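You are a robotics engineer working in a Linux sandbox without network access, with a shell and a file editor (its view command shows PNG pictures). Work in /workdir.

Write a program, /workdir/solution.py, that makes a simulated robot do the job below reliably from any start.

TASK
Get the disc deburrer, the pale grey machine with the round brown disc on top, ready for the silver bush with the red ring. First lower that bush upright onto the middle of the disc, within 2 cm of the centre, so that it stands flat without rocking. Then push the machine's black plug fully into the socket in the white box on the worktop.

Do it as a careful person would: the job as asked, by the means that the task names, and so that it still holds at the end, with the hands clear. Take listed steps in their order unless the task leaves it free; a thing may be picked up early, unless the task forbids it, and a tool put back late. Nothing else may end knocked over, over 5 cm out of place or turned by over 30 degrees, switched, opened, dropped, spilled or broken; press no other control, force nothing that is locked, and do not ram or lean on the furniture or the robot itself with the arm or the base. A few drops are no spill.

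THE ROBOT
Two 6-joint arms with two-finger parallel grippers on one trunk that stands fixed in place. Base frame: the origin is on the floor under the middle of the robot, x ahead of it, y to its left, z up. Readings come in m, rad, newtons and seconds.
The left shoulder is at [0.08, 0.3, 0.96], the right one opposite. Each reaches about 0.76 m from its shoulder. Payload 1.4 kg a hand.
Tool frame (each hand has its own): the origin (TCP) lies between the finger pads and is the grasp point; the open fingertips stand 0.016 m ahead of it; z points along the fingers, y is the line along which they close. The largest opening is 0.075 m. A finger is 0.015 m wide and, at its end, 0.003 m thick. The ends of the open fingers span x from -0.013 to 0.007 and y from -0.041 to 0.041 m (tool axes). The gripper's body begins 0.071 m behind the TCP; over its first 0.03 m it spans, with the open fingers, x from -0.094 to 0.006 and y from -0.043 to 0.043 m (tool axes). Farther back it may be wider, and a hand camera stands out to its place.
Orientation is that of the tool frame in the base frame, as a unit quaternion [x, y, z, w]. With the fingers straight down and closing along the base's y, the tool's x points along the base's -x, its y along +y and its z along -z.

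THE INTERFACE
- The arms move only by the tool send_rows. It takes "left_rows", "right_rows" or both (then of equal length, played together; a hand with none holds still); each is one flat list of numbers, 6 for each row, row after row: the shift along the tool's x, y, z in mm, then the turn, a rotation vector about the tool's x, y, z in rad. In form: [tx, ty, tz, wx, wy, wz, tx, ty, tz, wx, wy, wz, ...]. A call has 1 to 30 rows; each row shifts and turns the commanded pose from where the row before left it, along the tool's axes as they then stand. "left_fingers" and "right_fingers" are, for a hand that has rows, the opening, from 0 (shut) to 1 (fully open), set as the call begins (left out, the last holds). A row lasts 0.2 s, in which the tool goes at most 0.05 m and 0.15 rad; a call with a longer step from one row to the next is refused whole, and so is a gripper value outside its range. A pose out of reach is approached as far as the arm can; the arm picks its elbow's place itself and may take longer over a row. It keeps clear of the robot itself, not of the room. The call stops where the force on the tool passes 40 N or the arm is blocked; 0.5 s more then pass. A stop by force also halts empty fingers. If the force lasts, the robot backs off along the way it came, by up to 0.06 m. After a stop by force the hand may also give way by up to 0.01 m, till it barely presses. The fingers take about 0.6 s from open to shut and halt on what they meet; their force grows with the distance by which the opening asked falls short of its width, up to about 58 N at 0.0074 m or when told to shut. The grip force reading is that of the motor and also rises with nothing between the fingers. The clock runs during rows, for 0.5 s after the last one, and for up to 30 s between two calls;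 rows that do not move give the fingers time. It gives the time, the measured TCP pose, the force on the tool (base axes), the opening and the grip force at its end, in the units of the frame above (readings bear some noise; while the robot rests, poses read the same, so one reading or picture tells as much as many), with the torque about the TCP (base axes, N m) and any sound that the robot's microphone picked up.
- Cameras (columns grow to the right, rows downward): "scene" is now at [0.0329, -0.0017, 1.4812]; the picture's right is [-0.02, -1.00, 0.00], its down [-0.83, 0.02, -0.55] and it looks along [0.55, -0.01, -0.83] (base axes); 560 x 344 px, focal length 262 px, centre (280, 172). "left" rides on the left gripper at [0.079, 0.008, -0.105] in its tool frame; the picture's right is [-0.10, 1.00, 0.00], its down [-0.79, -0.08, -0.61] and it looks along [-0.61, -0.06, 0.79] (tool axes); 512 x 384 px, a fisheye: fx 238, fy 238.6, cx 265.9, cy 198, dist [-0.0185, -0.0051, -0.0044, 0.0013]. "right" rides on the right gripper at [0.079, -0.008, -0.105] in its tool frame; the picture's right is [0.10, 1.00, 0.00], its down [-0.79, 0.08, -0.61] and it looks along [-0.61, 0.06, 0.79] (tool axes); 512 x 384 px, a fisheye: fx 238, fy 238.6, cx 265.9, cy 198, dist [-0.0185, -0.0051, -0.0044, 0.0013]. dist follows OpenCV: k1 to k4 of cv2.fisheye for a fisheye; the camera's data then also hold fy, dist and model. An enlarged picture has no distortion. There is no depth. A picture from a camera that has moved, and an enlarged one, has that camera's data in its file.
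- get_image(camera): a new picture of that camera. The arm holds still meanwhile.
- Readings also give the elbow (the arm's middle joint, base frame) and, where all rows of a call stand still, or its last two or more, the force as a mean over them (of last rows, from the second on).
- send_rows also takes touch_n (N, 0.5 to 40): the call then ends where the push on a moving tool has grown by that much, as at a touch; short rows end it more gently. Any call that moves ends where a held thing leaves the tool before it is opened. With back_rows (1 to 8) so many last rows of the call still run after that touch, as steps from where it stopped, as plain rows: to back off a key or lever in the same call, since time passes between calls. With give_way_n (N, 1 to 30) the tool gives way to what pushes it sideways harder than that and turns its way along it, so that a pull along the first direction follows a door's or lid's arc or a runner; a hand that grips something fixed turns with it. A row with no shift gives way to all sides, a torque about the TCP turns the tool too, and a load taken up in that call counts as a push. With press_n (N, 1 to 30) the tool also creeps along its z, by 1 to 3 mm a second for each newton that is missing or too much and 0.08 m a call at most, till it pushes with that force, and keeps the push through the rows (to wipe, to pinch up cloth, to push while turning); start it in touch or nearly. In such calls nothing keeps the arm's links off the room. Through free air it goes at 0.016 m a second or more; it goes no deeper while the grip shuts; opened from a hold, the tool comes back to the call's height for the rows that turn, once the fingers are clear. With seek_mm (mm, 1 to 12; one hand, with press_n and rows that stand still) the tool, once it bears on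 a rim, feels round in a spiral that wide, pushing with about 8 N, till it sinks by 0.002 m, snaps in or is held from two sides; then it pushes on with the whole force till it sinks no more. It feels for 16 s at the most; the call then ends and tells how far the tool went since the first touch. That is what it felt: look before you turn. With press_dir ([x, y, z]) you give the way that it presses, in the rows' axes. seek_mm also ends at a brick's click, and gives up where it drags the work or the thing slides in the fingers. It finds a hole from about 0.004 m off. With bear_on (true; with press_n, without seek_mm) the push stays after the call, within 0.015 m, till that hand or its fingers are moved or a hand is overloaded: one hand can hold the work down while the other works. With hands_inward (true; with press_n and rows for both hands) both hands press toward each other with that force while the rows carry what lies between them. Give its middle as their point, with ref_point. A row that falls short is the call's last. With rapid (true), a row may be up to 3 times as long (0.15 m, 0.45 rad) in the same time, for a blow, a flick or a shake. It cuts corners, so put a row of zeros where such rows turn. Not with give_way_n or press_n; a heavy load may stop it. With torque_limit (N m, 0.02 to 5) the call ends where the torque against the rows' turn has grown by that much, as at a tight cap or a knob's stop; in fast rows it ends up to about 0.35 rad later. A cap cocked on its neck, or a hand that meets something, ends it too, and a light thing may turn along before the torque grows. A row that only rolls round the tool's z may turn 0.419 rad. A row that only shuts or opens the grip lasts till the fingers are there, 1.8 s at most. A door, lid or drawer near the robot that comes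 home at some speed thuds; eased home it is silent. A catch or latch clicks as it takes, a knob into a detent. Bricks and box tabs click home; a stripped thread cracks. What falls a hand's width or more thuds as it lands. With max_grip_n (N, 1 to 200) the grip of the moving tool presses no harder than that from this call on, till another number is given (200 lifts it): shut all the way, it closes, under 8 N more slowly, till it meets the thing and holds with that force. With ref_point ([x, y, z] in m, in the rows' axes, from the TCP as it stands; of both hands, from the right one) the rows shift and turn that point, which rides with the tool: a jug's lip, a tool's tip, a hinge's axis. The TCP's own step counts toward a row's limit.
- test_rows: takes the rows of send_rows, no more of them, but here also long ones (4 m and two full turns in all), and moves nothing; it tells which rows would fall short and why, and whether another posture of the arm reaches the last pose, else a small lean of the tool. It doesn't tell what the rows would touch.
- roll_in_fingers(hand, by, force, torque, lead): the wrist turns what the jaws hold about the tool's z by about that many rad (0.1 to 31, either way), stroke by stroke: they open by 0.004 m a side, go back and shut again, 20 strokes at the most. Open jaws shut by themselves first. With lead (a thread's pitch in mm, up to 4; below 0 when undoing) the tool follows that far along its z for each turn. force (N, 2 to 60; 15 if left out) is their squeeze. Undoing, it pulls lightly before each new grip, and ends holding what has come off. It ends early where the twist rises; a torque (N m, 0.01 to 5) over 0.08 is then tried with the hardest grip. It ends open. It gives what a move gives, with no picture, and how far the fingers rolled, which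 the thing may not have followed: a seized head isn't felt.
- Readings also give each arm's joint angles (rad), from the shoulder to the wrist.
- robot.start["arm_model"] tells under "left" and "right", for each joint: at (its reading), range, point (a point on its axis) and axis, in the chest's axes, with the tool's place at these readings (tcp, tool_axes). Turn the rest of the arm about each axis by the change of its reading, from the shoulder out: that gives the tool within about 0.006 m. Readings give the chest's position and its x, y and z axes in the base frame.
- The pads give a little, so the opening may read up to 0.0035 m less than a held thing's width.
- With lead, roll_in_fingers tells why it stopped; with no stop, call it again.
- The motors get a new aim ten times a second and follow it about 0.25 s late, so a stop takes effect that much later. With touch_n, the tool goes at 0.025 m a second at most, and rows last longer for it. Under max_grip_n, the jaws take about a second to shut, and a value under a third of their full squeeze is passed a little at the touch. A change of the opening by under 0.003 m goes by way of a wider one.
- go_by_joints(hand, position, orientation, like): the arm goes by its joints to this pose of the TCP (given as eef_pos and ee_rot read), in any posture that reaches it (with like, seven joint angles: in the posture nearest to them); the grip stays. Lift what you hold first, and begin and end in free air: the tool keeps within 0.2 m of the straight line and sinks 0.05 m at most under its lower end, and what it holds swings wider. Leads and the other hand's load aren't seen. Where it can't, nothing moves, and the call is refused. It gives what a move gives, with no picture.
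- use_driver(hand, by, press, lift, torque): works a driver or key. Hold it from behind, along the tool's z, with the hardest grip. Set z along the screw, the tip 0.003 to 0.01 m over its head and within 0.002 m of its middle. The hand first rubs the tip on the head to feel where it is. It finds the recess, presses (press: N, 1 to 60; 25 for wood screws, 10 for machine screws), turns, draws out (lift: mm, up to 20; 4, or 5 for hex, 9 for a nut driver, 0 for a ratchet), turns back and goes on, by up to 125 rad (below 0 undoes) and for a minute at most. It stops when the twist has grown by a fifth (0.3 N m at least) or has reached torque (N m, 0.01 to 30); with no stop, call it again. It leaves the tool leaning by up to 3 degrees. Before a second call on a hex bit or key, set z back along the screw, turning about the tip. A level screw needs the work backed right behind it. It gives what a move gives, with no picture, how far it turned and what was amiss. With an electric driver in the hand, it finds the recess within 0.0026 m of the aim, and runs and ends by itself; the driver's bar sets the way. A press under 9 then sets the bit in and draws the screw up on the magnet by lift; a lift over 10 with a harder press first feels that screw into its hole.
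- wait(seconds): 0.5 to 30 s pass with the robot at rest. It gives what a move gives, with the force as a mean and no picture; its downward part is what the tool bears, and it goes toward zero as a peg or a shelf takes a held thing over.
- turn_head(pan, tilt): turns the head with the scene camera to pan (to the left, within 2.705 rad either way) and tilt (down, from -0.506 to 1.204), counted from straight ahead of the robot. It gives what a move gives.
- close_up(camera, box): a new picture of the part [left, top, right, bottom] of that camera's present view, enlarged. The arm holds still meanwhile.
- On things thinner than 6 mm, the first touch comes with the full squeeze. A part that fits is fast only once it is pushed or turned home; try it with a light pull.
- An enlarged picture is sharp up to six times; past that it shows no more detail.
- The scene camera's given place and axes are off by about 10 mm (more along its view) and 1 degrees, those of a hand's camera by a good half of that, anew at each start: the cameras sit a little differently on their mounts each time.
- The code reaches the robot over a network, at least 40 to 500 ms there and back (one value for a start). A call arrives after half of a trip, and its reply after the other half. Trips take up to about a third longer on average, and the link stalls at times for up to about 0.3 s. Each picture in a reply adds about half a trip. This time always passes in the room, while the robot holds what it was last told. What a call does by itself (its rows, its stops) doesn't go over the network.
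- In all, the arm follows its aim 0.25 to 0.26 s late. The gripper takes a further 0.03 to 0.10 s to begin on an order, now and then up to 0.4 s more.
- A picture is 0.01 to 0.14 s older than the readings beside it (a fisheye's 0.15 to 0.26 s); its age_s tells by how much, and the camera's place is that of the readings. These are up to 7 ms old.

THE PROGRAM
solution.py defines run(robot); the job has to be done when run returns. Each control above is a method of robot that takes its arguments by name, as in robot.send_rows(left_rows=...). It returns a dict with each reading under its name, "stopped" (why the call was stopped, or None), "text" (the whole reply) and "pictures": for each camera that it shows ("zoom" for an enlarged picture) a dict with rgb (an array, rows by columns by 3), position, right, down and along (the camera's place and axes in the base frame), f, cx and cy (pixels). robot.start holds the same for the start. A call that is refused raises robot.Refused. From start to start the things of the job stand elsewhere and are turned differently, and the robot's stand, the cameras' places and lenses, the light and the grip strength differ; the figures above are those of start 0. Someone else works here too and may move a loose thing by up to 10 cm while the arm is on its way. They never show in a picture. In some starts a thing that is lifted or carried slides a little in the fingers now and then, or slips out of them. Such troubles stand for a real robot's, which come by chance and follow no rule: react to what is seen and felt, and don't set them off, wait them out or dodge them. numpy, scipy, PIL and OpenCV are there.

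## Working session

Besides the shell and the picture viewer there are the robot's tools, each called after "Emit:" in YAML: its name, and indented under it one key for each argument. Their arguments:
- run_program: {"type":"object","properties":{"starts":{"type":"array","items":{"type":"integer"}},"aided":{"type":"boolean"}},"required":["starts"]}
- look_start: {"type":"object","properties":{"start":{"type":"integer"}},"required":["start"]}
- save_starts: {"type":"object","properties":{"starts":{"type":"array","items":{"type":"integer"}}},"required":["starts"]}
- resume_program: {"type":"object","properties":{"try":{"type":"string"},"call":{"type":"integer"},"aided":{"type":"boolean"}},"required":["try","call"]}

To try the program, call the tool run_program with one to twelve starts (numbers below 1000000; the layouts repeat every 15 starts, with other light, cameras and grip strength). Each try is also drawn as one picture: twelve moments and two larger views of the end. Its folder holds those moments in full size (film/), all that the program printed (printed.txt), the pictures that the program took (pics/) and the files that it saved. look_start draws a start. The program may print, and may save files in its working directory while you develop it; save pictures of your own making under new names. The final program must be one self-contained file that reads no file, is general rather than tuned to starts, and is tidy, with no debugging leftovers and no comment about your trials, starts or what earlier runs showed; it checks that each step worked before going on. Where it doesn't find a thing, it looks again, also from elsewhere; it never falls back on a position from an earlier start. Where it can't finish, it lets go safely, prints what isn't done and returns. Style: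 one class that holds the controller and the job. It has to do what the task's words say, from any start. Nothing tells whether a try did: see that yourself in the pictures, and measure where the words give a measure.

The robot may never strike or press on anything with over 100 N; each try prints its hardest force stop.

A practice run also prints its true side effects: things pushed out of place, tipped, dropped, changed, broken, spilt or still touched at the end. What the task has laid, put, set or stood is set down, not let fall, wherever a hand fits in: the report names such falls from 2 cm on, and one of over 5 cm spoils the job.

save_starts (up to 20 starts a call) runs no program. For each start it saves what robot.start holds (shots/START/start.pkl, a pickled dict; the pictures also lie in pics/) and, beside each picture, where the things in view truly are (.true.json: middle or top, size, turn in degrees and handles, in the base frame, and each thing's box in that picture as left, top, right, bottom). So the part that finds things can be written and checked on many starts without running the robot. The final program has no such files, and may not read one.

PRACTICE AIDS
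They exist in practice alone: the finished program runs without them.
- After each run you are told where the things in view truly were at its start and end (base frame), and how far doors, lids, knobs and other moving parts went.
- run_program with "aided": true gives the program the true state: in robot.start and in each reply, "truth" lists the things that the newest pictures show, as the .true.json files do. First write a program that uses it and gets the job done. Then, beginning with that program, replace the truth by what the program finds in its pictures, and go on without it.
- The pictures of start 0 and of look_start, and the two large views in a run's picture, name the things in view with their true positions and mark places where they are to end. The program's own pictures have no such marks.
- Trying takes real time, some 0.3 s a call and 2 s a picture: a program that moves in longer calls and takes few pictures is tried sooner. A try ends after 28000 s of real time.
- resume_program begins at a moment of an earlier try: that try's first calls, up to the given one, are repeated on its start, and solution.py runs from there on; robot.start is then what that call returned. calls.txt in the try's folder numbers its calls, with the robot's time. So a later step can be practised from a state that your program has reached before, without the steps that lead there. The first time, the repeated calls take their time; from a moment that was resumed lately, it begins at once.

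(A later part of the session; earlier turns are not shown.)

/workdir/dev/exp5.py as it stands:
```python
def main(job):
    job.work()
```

```bash
cd /workdir/dev; wc -l p?.py devtail.py exp5.py mk.sh; cat mk.sh; cat p1.py
```

```text
  266 p1.py
  264 p2.py
  153 p3.py
  270 p4.py
  172 p5.py
  346 p6.py
   95 devtail.py
    2 exp5.py
    3 mk.sh
 1571 total
#!/bin/bash
# usage: mk.sh < "def main(job)" : dev build
cd /workdir/dev; cat p1.py p2.py p3.py p4.py $(ls p5.py p6.py 2>/dev/null) devtail.py - > /workdir/solution.py; python3 -m py_compile /workdir/solution.py
"""Stand the red-ringed bush on the deburrer's disc, then push the deburrer's plug into its socket."""
import itertools

import cv2
import numpy as np
from numpy.linalg import inv, norm
from scipy.linalg import block_diag
from scipy.spatial import ConvexHull
from scipy.spatial.transform import Rotation

X, Y, Z = np.eye(3)
DARK, BRIGHT, EITHER, LINE, RED = 1, -1, 0, 2, 3    # what an outline's inside is like; LINE is a thin dark line
NOTHING = dict(pose=None, score=0.0, shown=0.0, merits=0.0)


# ---------------------------------------------------------------- geometry (poses are 4 x 4; all of it broadcasts)

def unit(v):
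    return v / (norm(v, axis=-1, keepdims=True) + 1e-12)


def turn(vector):
    return Rotation.from_rotvec(np.reshape(vector, (-1, 3))).as_matrix().reshape(np.shape(vector)[:-1] + (3, 3))


def about(axis, degrees):
    return turn(np.multiply.outer(np.radians(degrees), axis))


def pose(place, R=np.eye(3)):
    P = np.zeros(np.broadcast_shapes(np.shape(place)[:-1], R.shape[:-2]) + (4, 4))
    P[..., :3, :3], P[..., :3, 3], P[..., 3, 3] = R, place, 1
    return P


def at(P):
    return P[..., :3, 3]


def axes(P):
    return P[..., :3, :3]


def apply(P, points):
    return points @ axes(P).swapaxes(-1, -2) + (at(P) if np.ndim(points) == 1 else at(P)[..., None, :])


def moved(P, shift, angle=np.zeros(3)):
    """P shifted, and turned about its own origin, both in base axes."""
    return pose(at(P) + shift, turn(angle) @ axes(P))


def twist(A, B):
    """The shift and the turn that take pose A to pose B."""
    R = axes(B) @ axes(A).swapaxes(-1, -2)
    angle = Rotation.from_matrix(R.reshape(-1, 3, 3)).as_rotvec().reshape(R.shape[:-1])
    return np.concatenate([at(B) - at(A), angle], -1)


def grid(*ranges):
    return np.stack(np.meshgrid(*ranges, indexing="ij"), -1).reshape(-1, len(ranges))


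def cuboid(P, half):
    """The planes round a box: a point p is inside where planes @ (p, 1) < 0."""
    normals = np.vstack([axes(P).T, -axes(P).T])
    return np.c_[normals, -normals @ at(P) - np.tile(half, 2)]


def shades(planes, eye, points, margin=0.0):
    """Whether the solid inside these planes lies between the eye and the points."""
    a, b = [p @ planes[:, :3].T + planes[:, 3] - margin for p in (eye[..., None, :], points)]
    share = a / (a - b + 1e-12)
    near, far = np.where(a > b, share, -np.inf).max(-1), np.where(a < b, share, np.inf).min(-1)
    return (near < far) & (near < 1) & (far > 0)


def distance(box, points):
    """Signed distance of points from a box."""
    d = np.abs(apply(inv(box[0]), points)) - box[1]
    return norm(np.maximum(d, 0), axis=-1) + np.minimum(d.max(-1), 0)


def spread(shift, degrees):
    """Standard deviations of a pose."""
    return np.r_[np.broadcast_to(shift, 3), np.radians(np.broadcast_to(degrees, 3))]


# ---------------------------------------------------------------- pictures

def camera(picture):
    rgb = cv2.GaussianBlur(picture["rgb"].astype(np.float32), (0, 0), 0.9)
    R = Rotation.from_matrix(np.array([picture[k] for k in ("right", "down", "along")]).T).as_matrix()
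    return dict(pose=pose(picture["position"], R), f=picture["f"], centre=np.array([picture["cx"], picture["cy"]]),
                size=np.array(rgb.shape[1::-1]), rgb=rgb, grey=rgb.mean(2) + 12, screens=[], doubt=np.zeros((3, 3)),
                red=(rgb[..., 0] - rgb[..., 1:].max(2)) / (rgb[..., 0] + 25))


def project(cam, points):
    d = (points - at(cam["pose"])) @ axes(cam["pose"])
    return cam["centre"] + cam["f"] * d[..., :2] / np.maximum(d[..., 2:], 1e-3)


def ray(cam, uv):
    d = (uv - cam["centre"]) / cam["f"]
    return unit(np.concatenate([d, np.ones_like(d[..., :1])], -1)) @ axes(cam["pose"]).T


def on_level(cam, uv, z):
    d = ray(cam, uv)
    return at(cam["pose"]) + d * (z - cam["pose"][2, 3]) / d[..., 2:]


def scale(cam, point):
    """Pixels to the metre at a point."""
    return cam["f"] / np.maximum((point - at(cam["pose"])) @ cam["pose"][:3, 2], 1e-3)


def sightline(cam, P):
    """The covariance of a place taken from one picture, which is unsure along the line of sight."""
    line = unit(at(P) - at(cam["pose"]))
    return 0.0008 ** 2 * np.eye(3) + 0.005 ** 2 * np.outer(line, line)


def within(cam, uv, margin=3):
    return ((uv > margin) & (uv < cam["size"] - 1 - margin)).all(-1)


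def sample(image, uv):
    spots = np.resize(uv.astype(np.float32), (uv.size // 1024 + 1, 512, 2))
    values = cv2.remap(image, spots, None, cv2.INTER_LINEAR, borderMode=cv2.BORDER_REPLICATE)
    return values.reshape((-1,) + image.shape[2:])[:uv.size // 2].reshape(uv.shape[:-1] + image.shape[2:])


# ---------------------------------------------------------------- outlines
# An outline has one row for each point: place, tangent, outward direction, kind and weight, in the thing's frame.

def outline(points, tangent, outward, kind, weight=1.0):
    parts = [np.broadcast_to(v, points.shape) for v in (points, tangent, outward)]
    return np.concatenate(parts + [np.broadcast_to(v, points.shape[:-1])[..., None] for v in (kind, weight)], -1)


def joined(*parts):
    lead = np.broadcast_shapes(*[p.shape[:-2] for p in parts])
    return np.concatenate([np.broadcast_to(p, lead + p.shape[-2:]) for p in parts], -2)


def circle(centre, radius, n, kind, axis=Z):
    out = about(axis, np.arange(n) * 360 / n) @ X
    return outline(centre + radius * out, np.cross(axis, out), out, kind)


def rod(eye, start, end, radius, n, kind):
    """The two flanks of a cylinder."""
    along = unit(end - start)
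    side = unit(np.cross(along, start - eye))[..., None, :]
    return joined(*[outline(np.linspace(start, end, n) + radius * out, along, out, kind) for out in (side, -side)])


def block(eye, centre, half, radius, n, kind):
    """The silhouette of a box with rounded edges."""
    inner, parts = np.array(half) - radius, []
    for k, sa, sb in itertools.product(range(3), (1, -1), (1, -1)):
        e, a, b = np.roll(np.eye(3), -k, 0) * [[1], [sa], [sb]]
        middle, count = centre + inner * (a + b), max(2, round(n * inner[k] / inner.max()))
        flanks = rod(eye, middle - inner * e, middle + inner * e, radius, count, kind)
        flanks = np.where((flanks[..., :1, 6:9] @ (a + b) > 0)[..., None], flanks[..., :count, :], flanks[..., count:, :])
        flanks[..., 10] = (flanks[..., 6:9] @ a >= 0) & (flanks[..., 6:9] @ b >= 0)
        parts.append(flanks)
    return joined(*parts)


def seen_as(cam, shape, P):
    """A thing's outline at pose P: points, pixels, pixel normals, their change with a shift, kinds and weights."""
    eye = at(cam["pose"])
    rows = shape(apply(inv(P), eye))
    points, R = apply(P, rows[..., :3]), axes(P).swapaxes(-1, -2)
    plane = np.cross(rows[..., 3:6] @ R, points - eye)
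    plane *= np.sign((plane * (rows[..., 6:9] @ R)).sum(-1, keepdims=True) + 1e-15)
    normal = plane @ cam["pose"][:3, :2]
    gain = plane / (norm(normal, axis=-1, keepdims=True) + 1e-12) * scale(cam, points)[..., None]
    uv = project(cam, points)
    shown = within(cam, uv)
    for screen in cam["screens"]:
        shown &= ~shades(screen, eye, points, 0.0015)
    weight = rows[..., 10] * norm(plane, axis=-1) / norm(points - eye, axis=-1)
    return points, uv, unit(normal), gain, rows[..., 9], weight * shown, weight


def nearest_edges(cam, uv, normal, kind, reach, width, weak=0.015):
    """For each point, the way along its normal to the best edge of its kind, and that edge's strength (0 to 1)."""
    s = np.arange(-2 * (reach + width + 1), 2 * (reach + width + 1) + 1) / 2
    spots = uv[:, None] + s[:, None] * normal[:, None]
    side = 1.5 * normal[:, None, ::-1] * (1, -1)
    grey, red = [sum(sample(cam[key], spots + k * side) for k in (-1, 0, 1)) / 3 for key in ("grey", "red")]
    level = np.where(kind[:, None] == RED, -red, grey / grey.mean(1, keepdims=True))
    slope = np.roll(level, -2, 1) - np.roll(level, 2, 1)
    left, right = np.roll(level, 2 * width, 1), np.roll(level, -2 * width, 1)
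    dip = 1.5 * (np.minimum(left, right) - level)
    r = np.select([kind[:, None] == LINE, kind[:, None] == EITHER], [dip, np.abs(slope)], np.sign(kind)[:, None] * slope)
    before, after = np.roll(r, 1, 1), np.roll(r, -1, 1)
    peak = (r >= before) & (r > after) & (r > weak) & (np.abs(s) <= reach)
    merit = peak * r / (np.abs(r) + 4 * weak) * np.exp(-(s / reach) ** 2)
    best = np.arange(len(uv)), merit.argmax(1)
    a, b, c = before[best], r[best], after[best]
    way = s[best[1]] + np.clip(0.25 * (a - c) / np.minimum(a - 2 * b + c, -1e-9), -0.25, 0.25)
    return way, peak[best] * b / (np.abs(b) + 2 * weak)


def fit(cams, shape, P, sigma, reach=0.005, prior=None, swell=0.00005, slack=0.001):
    """Draw an outline onto the edges in some pictures, from pose P on, held to the prior pose by the deviations sigma.
    In each picture, light and blur may swell the outline by about so much; slack scales how unsure the camera's place is."""
    holds = [block_diag(inv(sightline(cam, P) + cam["doubt"]) / slack ** 2, swell ** -2) for cam in cams]
    hold = block_diag(np.diag(sigma ** -2.0) if sigma.ndim == 1 else inv(sigma @ sigma.T), *holds)
    prior, own = P if prior is None else prior, np.zeros((len(cams), 4))
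    for stage in np.linspace(0, 1, 7):
        rows, whole = [], 0
        for k, cam in enumerate(cams):
            pixels = scale(cam, at(P))
            span = int(np.ceil(max(1, reach * pixels / 2) ** (1 - stage) * 2))
            points, uv, normal, gain, kind, weight, unhidden = seen_as(cam, shape, moved(P, own[k, :3]))
            outer, use, whole = pixels * np.isin(kind, (EITHER, DARK))[:, None], weight > 0, whole + unhidden.sum()
            if use.sum() >= 8:
                J = np.hstack([gain, np.cross(points - at(P), gain), np.kron(np.eye(len(cams))[k], np.hstack([gain, outer]))])
                uv = uv + own[k, 3] * outer * normal
                way, strength = nearest_edges(cam, uv[use], normal[use], kind[use], span, max(2, round(0.0007 * pixels)))
                rows.append(np.c_[way, strength, weight[use], np.tile([k, span, pixels], (len(way), 1)), J[use]])
        if not rows:
            return NOTHING
        (way, strength, weight, view, span, pixels), J = np.vstack(rows)[:, :6].T, np.vstack(rows)[:, 6:]
        x = np.zeros(len(hold))
        for width in np.geomspace(span, np.maximum(0.8, span / 5), 6):
            w = weight * strength / (1 + ((way - J @ x) / width) ** 2) ** 2 / np.maximum(1, span / 3) ** 2 / 2
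            info = J.T @ (w[:, None] * J)
            x = np.linalg.solve(info + hold, J.T @ (w * way) + hold @ np.r_[twist(P, prior), -own.ravel()])
        P, own = moved(P, x[:3], x[3:6]), own + x[6:].reshape(-1, 4)
    met = strength * np.exp(-((way - J @ x) / np.maximum(1.5, 0.0005 * pixels)) ** 2)
    return dict(pose=P, score=np.average(met, weights=weight), shown=weight.sum() / whole, info=info[:6, :6],
                merits=np.bincount(view.astype(int), (met - 0.35) * weight, len(cams)), unsure=inv(info + hold)[:3, :3],
                shifts=own[:, :3], strain=own.ravel() @ hold[6:, 6:] @ own.ravel())


def merit(found):
    return np.sum(found["merits"])


def likeliest(cam, shape, poses, count, blur=0.0009, boost=1):
    """Of many poses, some unlike ones whose outlines run best along the picture's edges."""
    pixels = np.median(scale(cam, at(poses)))
    soft = cv2.GaussianBlur(np.log(cam["grey"]), (0, 0), blur * pixels)
    slopes = np.dstack(np.gradient(soft)[::-1]) * blur * pixels
    scores = []
    for part in np.array_split(poses, len(poses) // 2000 + 1):
        _, uv, normal, _, kind, weight, _ = seen_as(cam, shape, part)
        slope = sample(slopes, uv)
        size = norm(slope, axis=-1)
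        cosine = (slope * normal).sum(-1) / (size + 1e-9)
        met = np.where((np.abs(kind) == 1) & (kind * cosine < 0), 0, cosine ** 8) * size / (size + 0.04)
        scores.append(((met - 0.1) * weight).sum(-1))
    left, chosen = poses[np.argsort(-np.concatenate(scores) * boost)[:2000]], []
    while len(left) and len(chosen) < count:
        chosen.append(left[0])
        away = twist(left[0], left)
        along = away[:, :3] @ unit(at(left[0]) - at(cam["pose"]))
        left = left[norm(away / spread(0.0035, 18), axis=1) ** 2 - 0.9 * (along / 0.0035) ** 2 > 1]
    return chosen
```

```bash
cd /workdir/dev; cat p2.py
```

```text
# ---------------------------------------------------------------- the things (sizes in m)
# The plug's frame has its origin in the middle of the body, x along the row of pins, z up; the cord leaves along -y.

PLUG = np.array([0.0177, 0.0197, 0.012])        # half sizes of the plug's body
ROUNDING = 0.0056                               # of its edges
STUB = np.array([0, -0.033, 0.0018])            # the end of the stiff sleeve round the cord
PINS = 0.0312                                   # from the middle of the body to the tips of the pins
CORD_ROOT = np.array([0.058, -0.085, -0.076])   # where the cord leaves the machine, from the middle of the disc
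CORD = 0.125                                    # how far the sleeve may go from there
DISC = 0.058                                    # radius
BUSH_HEIGHT, BARREL, NECK = 0.057, 0.0175, 0.013
RING = 0.047                                    # the red ring's height on the bush
BUSH_WEIGHT = 3.0                               # N


def blobs(mask):
    """The pixels of each connected patch, the largest first."""
    count, labels, stats, _ = cv2.connectedComponentsWithStats(mask.astype(np.uint8))
    for k in sorted(range(1, count), key=lambda k: -stats[k, 4])[:8]:
        yield np.argwhere(labels == k)[:, ::-1].astype(float)


def facing(rows, eye):
    """Of a circle round an upright cylinder, the half toward the eye."""
    front = ((eye[..., None, :] - rows[..., :3]) * rows[..., 6:9]).sum(-1) > 0.25 * norm(eye[..., None, :2], axis=-1)
    return outline(rows[..., :3] + 0 * eye[..., None, :], rows[..., 3:6], rows[..., 6:9], rows[..., 9], front * rows[..., 10])


def machine_outline(eye):
    """Origin: the middle of the disc's top."""
    case = block(eye, -0.0512 * Z, (0.0795, 0.0847, 0.04), 0.012, 30, EITHER)
    case[..., 10] *= (case[..., 2] > -0.075) & ~shades(cuboid(pose(-0.006 * Z), (0.064, 0.064, 0.006)), eye, case[..., :3])
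    return joined(case, circle(0 * Z, DISC, 48, EITHER), circle(0 * Z, 0.0067, 12, BRIGHT),
                  facing(circle(-0.011 * Z, 0.0643, 64, DARK), eye))


def find_discs(cam):
    """Where the middle of a round, level, brown disc may be."""
    r, g, b = np.moveaxis(cam["rgb"] / np.percentile(cam["rgb"], 90, (0, 1)), 2, 0)
    brown = (r - b > 0.13 * (r + 0.1)) & (g > 0.53 * r) & (g > 0.93 * b) & (r < 0.85)
    for pixels in blobs(cv2.morphologyEx(brown.astype(np.uint8), cv2.MORPH_OPEN, np.ones((3, 3)))):
        rim = cv2.convexHull(pixels.astype(np.float32))[:, 0]
        if len(rim) > 7 and (ray(cam, rim)[:, 2] < -0.1).all():
            eye = at(cam["pose"])
            flat = on_level(cam, rim, eye[2] - 1)[:, :2].astype(np.float32)
            middle, radius = cv2.minEnclosingCircle(flat)
            if cv2.contourArea(flat) > 0.75 * np.pi * radius ** 2:
                place = eye + (np.r_[middle, eye[2] - 1] - eye) * DISC / radius
                if 0.6 < place[2] < 1.25:
                    yield place


def find_machine(cam, expected, sigma, span=0.04):
    """The machine, within span of where it is expected."""
    way, offsets = at(expected) - at(cam["pose"]), np.arange(-span, span, 0.004)
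    swings = grid(offsets, offsets, np.array([-1, 0, 1]) * sigma[3] * norm(way)) @ axes(cam["pose"]).T / norm(way)
    places = at(cam["pose"]) + (turn(swings) @ way) * (1 + np.array([-0.4, 0, 0.4]) * span / norm(way))[:, None, None]
    poses = pose(places, turn(swings) @ axes(expected)).reshape(-1, 4, 4)
    guesses = [expected] + likeliest(cam, machine_outline, poses, 8, 0.002)
    return max((fit([cam], machine_outline, P, sigma, 0.006, expected) for P in guesses), key=merit)


def peaks(image, apart, least):
    """The pixels where an image has a local maximum, the highest first."""
    spots = np.argwhere((image == cv2.dilate(image, np.ones((int(apart) | 1,) * 2))) & (image > least))
    return spots[np.argsort(-image[tuple(spots.T)]), ::-1].astype(float)


def socket_outline(eye):
    """Origin: the middle of the plate's top; the holes lie along y."""
    rim = block(eye, -0.005 * Z, (0.042, 0.042, 0.005), 0.003, 24, EITHER)
    rim[..., 10] *= (rim[..., 2] > -0.004) & (np.abs(rim[..., 5]) < 0.5)
    holes = [circle(side * 0.0095 * Y, 0.0028, 16, DARK) for side in (1, -1)]
    seams = [outline(out * 0.042 + np.linspace(-0.034, 0.034, 16)[:, None] * along - 0.0085 * Z + 0 * eye[..., None, :], along,
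                     -Z, LINE, (eye @ out - 0.042 > 0.6 * eye[..., 2])[..., None]) for out, along in ((-X, Y), (Y, X), (-Y, X))]
    return joined(rim, circle(0 * Z, 0.02485, 48, LINE), *holes, *seams)


def find_socket(cam, expected, sigma, span=0.05):
    """The socket, from a pair of dark spots on a light ground, within span of where it is expected."""
    pixels, eye, grey = scale(cam, at(expected)), at(cam["pose"]), np.log(cam["grey"])
    disc = cv2.getStructuringElement(cv2.MORPH_ELLIPSE, (int(0.011 * pixels) | 1,) * 2)
    ground = cv2.morphologyEx(grey, cv2.MORPH_CLOSE, disc)
    dark = cv2.GaussianBlur(ground - grey, (0, 0), 0.001 * pixels) * (ground > np.percentile(grey, 98) - 0.6)
    spots = peaks(dark, 0.005 * pixels, 0.03)
    spots = spots[norm(spots - project(cam, at(expected)), axis=1) < (span + 0.01) * pixels][:150]
    rays, poses = ray(cam, spots), []
    for tilt in about(cam["pose"][:3, 0], np.array([-1.5, -0.75, 0, 0.75, 1.5]) * np.degrees(sigma[3])):
        R = tilt @ axes(expected)
        flat = rays / np.maximum(-rays @ R[:, 2:], 0.02)
        a, b = np.triu_indices(len(flat), 1)
        line = (flat[a] - flat[b]) @ R
        places = eye + (flat[a] + flat[b]) / 2 * 0.019 / norm(line, axis=1, keepdims=True)
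        angles = (np.degrees(np.arctan2(line[:, 1], line[:, 0])) % 180) - 90
        off = places - at(expected)
        near = (norm(off, axis=1) < span) & (np.abs(off[:, 2]) < 0.06) & (np.abs(angles) < 3 * np.degrees(sigma[5]) + 5)
        poses += list(pose(places[near], R @ about(Z, angles[near])))
    offsets = np.arange(-0.012, 0.013, 0.001)
    guesses = likeliest(cam, socket_outline, moved(expected, grid(offsets, offsets) @ cam["pose"][:3, :2].T), 2)
    guesses += likeliest(cam, socket_outline, np.array(poses), 4) if poses else []
    return max((fit([cam], socket_outline, P, sigma, 0.004, expected) for P in guesses), key=merit)


def find_edge(cam, P):
    """Where along y the worktop ends, beside and behind the socket's box that stands at P."""
    along, across = np.linspace(0.07, 0.22, 30), np.arange(-0.15, -0.044, 0.0005)
    strip = sample(cam["rgb"], project(cam, apply(P, grid(along, across, [0])))).reshape(len(along), -1, 3)
    return across[np.median(norm(np.gradient(strip, axis=1), axis=2), axis=0).argmax()]


def plate_colour(cam, socket):
    return np.percentile(sample(cam["rgb"], project(cam, apply(socket, 0.033 * about(Z, np.arange(12) * 30) @ X))), 65, 0)


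def bush_outline(eye):
    """Origin: the middle of the foot."""
    bands = [facing(circle(h * Z, NECK, 32, RED), eye) for h in (RING - 0.0024, RING + 0.0025)]
    bands[0][..., 6:9], bands[1][..., 6:9] = -Z, Z
    top = joined(circle(BUSH_HEIGHT * Z, 0.00465, 12, DARK), circle(BUSH_HEIGHT * Z, 0.0127, 24, EITHER))
    top = outline(top[:, :3] + 0 * eye[..., None, :], top[:, 3:6], top[:, 6:9], top[:, 9],
                  eye[..., 2:] - BUSH_HEIGHT > 0.15 * norm(eye, axis=-1, keepdims=True))
    return joined(rod(eye, 0.002 * Z, 0.032 * Z, BARREL, 12, EITHER), rod(eye, 0.04 * Z, 0.055 * Z, NECK, 8, EITHER),
                  facing(circle(0.0005 * Z, BARREL, 32, EITHER), eye), top, *bands)


def bush_poses(cam, places, lying):
    """The bush standing or lying on these places, as far as nothing hides them."""
    for screen in cam["screens"]:
        places = places[~shades(screen, at(cam["pose"]), places + BARREL * Z)]
    if not lying:
        return pose(places)
    return (pose(places[:, None] + BARREL * Z, about(Z, np.arange(0, 360, 15)) @ about(Y, 90)) @ pose(-0.025 * Z)).reshape(-1, 4, 4)


def find_bush(cam, poses, sigma):
    """The likeliest of these poses of the bush: red on its ring, and neither above nor below it."""
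    if not len(poses):
        return NOTHING
    toward = apply(inv(poses), at(cam["pose"]))
    around = about(Z, np.degrees(np.arctan2(toward[:, 1:2], toward[:, :1])) + (-45, -20, 0, 20, 45)) @ X * NECK
    below, ring, above = [project(cam, apply(poses, around + h * Z)) for h in (RING - 0.006, RING, RING + 0.006)]
    red = sample(cam["red"], ring)
    band = np.minimum(red - sample(cam["red"], below), red - sample(cam["red"], above)).mean(1) * within(cam, ring).all(1)
    poses = poses[band > max(0.06, 0.5 * band.max())]
    guesses = likeliest(cam, bush_outline, poses, 4) if len(poses) else []
    return max((fit([cam], bush_outline, P, sigma, 0.004) for P in guesses), key=merit, default=NOTHING)


def find_bin(cam, table, R, height=0.09):
    """A box, turned like R, round the largest red thing on the worktop."""
    for pixels in blobs(cam["red"] > 0.3):
        ends = [on_level(cam, pixels, z) @ R for z in (table, table + height)]
        low, high = np.max([e.min(0) for e in ends], 0)[:2], np.min([e.max(0) for e in ends], 0)[:2]
        if (high - low > 0.05).all():
            return [(pose(np.r_[(R @ np.r_[low + high, 0])[:2] / 2, table + height / 2], R), np.r_[high - low, height] / 2)]
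    return []


def plug_body(eye, n=5):
    """The silhouette, and the edges between the lighter top and the sides."""
    inner, rim = PLUG - ROUNDING, block(eye, 0 * Z, PLUG, ROUNDING, n, EITHER)
    above = (eye[..., 2] - PLUG[2]) / norm(eye, axis=-1)
    rim[..., 10] *= np.where((rim[..., 8] > 0.7) & (np.abs(above[..., None] - 0.1) < 0.2), 0.5, 1)
    parts = [rim]
    for side, along in ((X, Y), (-X, Y), (Y, X), (-Y, X)):
        middle = inner * (side + Z) + ROUNDING * (np.sin(0.5) * side + np.cos(0.5) * Z)
        shown = ((eye - middle) @ side > 0.25 * norm(eye, axis=-1)) & (above > 0)
        points = np.linspace(middle - inner * along, middle + inner * along, n) + 0 * eye[..., None, :]
        parts.append(outline(points, along, side - Z, BRIGHT, 0.6 * shown[..., None]))
    return joined(*parts)


def plug_outline(eye):
    body = plug_body(eye, 16)
    body[..., 10] *= ~shades(cuboid(pose(STUB + 0.005 * Y), (0.005, 0.009, 0.005)), eye, body[..., :3])
    pins = [rod(eye, x * X - 0.013 * Z, x * X - 0.028 * Z, 0.0024, 9, EITHER) for x in (-0.0095, 0.0095)]
    rest = joined(rod(eye, STUB + 0.011 * Y, STUB, 0.0053, 7, EITHER), circle(STUB, 0.0053, 12, EITHER, Y), *pins)
    rest[..., 10] *= ~shades(cuboid(np.eye(4), PLUG), eye, rest[..., :3])
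    return joined(body, rest)


def leanings(least, most):
    """Turns about level axes, within this range of degrees."""
    steps = np.arange(-105, 106, 15) * (1 + least / 150)
    turns = grid(steps, steps, [0])
    return turn(np.radians(turns[(least <= norm(turns, axis=1)) & (norm(turns, axis=1) <= most)]))


def resting(places, R):
    """Poses of the plug, turned by each R, with its lowest point at each place's height."""
    ends = np.vstack([grid((-0.0095, 0.0095), [0], [-PINS]), grid((-0.018, 0.018), (-0.02, 0.02), (-0.012, 0.012))])
    R = R.reshape(-1, 3, 3)
    return pose(places[:, None] - (R[:, 2] @ ends.T).min(1)[:, None] * Z, R).reshape(-1, 4, 4)


def plainness(cam, poses, screens=()):
    """How far the faces of a plug at these poses would be dark, colourless and even (0 to 1)."""
    eye, spots = at(cam["pose"]), grid([1], (-1, 0, 1), (-1, 0, 1))
    toward = unit(((eye - at(poses))[:, None] @ axes(poses))[:, 0])
    faces = np.array([np.roll(spots, k, 1) * (PLUG - 0.006 * (np.arange(3) != k)) for k in range(3)])
    points = apply(poses, (faces * np.sign(toward)[:, None, None]).reshape(-1, 27, 3))
    uv = project(cam, points)
    weight = np.repeat(toward ** 2 / PLUG, 9, 1) * within(cam, uv)
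    for screen in [*cam["screens"], *screens]:
        weight *= ~shades(screen, eye, points)
    colour = (sample(cam["rgb"], uv).reshape(-1, 3, 9, 3) + 10) / (cam["white"] + 10)
    level = colour.mean(-1)
    uneven, tinted = np.log(level / np.median(level, -1, keepdims=True)), np.ptp(colour, axis=-1) / level
    plain = np.exp(-(uneven / 0.2) ** 2 - (tinted / 0.3) ** 2) * (level < 0.62)
    return (plain.reshape(-1, 27) * weight).sum(1) / (weight.sum(1) + 1e-9)


def plug_guesses(cam, poses, count, turns=(0, 90, 180, 270)):
    """Of many poses of the plug, the few that suit the picture best, each with the cord leaving to several sides."""
    poses = poses[sample(cam["grey"], project(cam, at(poses))) < 0.65 * cam["white"].mean()]
    if not len(poses):
        return []
    plain = np.concatenate([plainness(cam, part) for part in np.array_split(poses, len(poses) // 5000 + 1)])
    use = plain >= 0.6 * plain.max()
    return [P @ pose(0 * Z, about(Z, k)) for P in likeliest(cam, plug_body, poses[use], count, 0.0011, plain[use]) for k in turns]


def find_plug(cams, guesses, sigma, expected, trust):
    """The fits from these guesses, the best first. Nearness to the expected pose counts by trust, and so does little lean from it."""
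    fits = []
    for P in guesses + [expected]:
        near = trust and norm(twist(expected, P) / spread(0.008, 20)) < 1
        found = dict(fit(cams, plug_outline, P, sigma, 0.003, expected if near else P, 0.0004, 1), worth=-np.inf)
        if found["score"]:
            P = found["pose"]
            plain = np.concatenate([plainness(cam, P[None], [cuboid(P @ pose(STUB + 0.005 * Y), (0.007, 0.009, 0.007))]) for cam in cams])
            found["worth"] = (found["merits"] @ plain ** 0.5 - 0.5 * found["strain"] - 0.12 * min(30, tilt(inv(expected) @ P))
                              + trust * np.exp(-norm(twist(expected, P) / spread(0.012, 25)) ** 2))
        fits.append(found)
    return sorted(fits, key=lambda found: -found["worth"])


def deepened(first, second, fits, span):
    """The best poses from one picture, each slid along its line of sight to where it suits a second picture."""
    slides = np.arange(-span, span, 0.002)[:, None]
    lines = [moved(found["pose"], slides * unit(at(found["pose"]) - at(first["pose"]))) for found in fits]
    return sum((plug_guesses(second, line, 2, [0]) for line in lines), [])


def draped_side(cam, plug):
    """The side (1 or -1, else 0) on which the cord shows as a dark band across the plug's top."""
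    x, y = np.linspace(0.004, 0.012, 5), np.linspace(-0.013, -0.005, 5)
    front, *corners = [np.log(sample(cam["grey"], project(cam, apply(plug, grid(xs, ys, [PLUG[2]])))))
                       for xs, ys in ((np.r_[-x, x], -y), (x, y), (-x, y))]
    dark = np.median(front) - np.percentile(corners, 15, axis=1)
    return int(np.sign(dark[0] - dark[1])) if dark.max() > 0.4 else 0


def find_fingertip(cam, tip, direction):
    """The pixel where a dark finger ends, near the tip's expected place."""
    uv, pixels = project(cam, tip), scale(cam, tip)
    along = unit(project(cam, tip + 0.001 * direction) - uv)
    off = norm(np.dstack(np.indices(cam["grey"].shape)[::-1]) - uv, axis=2) / pixels
    dark, light = np.percentile(cam["grey"][off < 0.022], [2, 70])
    for finger in blobs((cam["grey"] < (dark + light) / 2) & (off < 0.04) & (light > 2 * dark)):
        end = finger[finger @ along > (finger @ along).max() - 0.001 * pixels]
        return end.mean(0) + along * ((end @ along).max() - end.mean(0) @ along)
```

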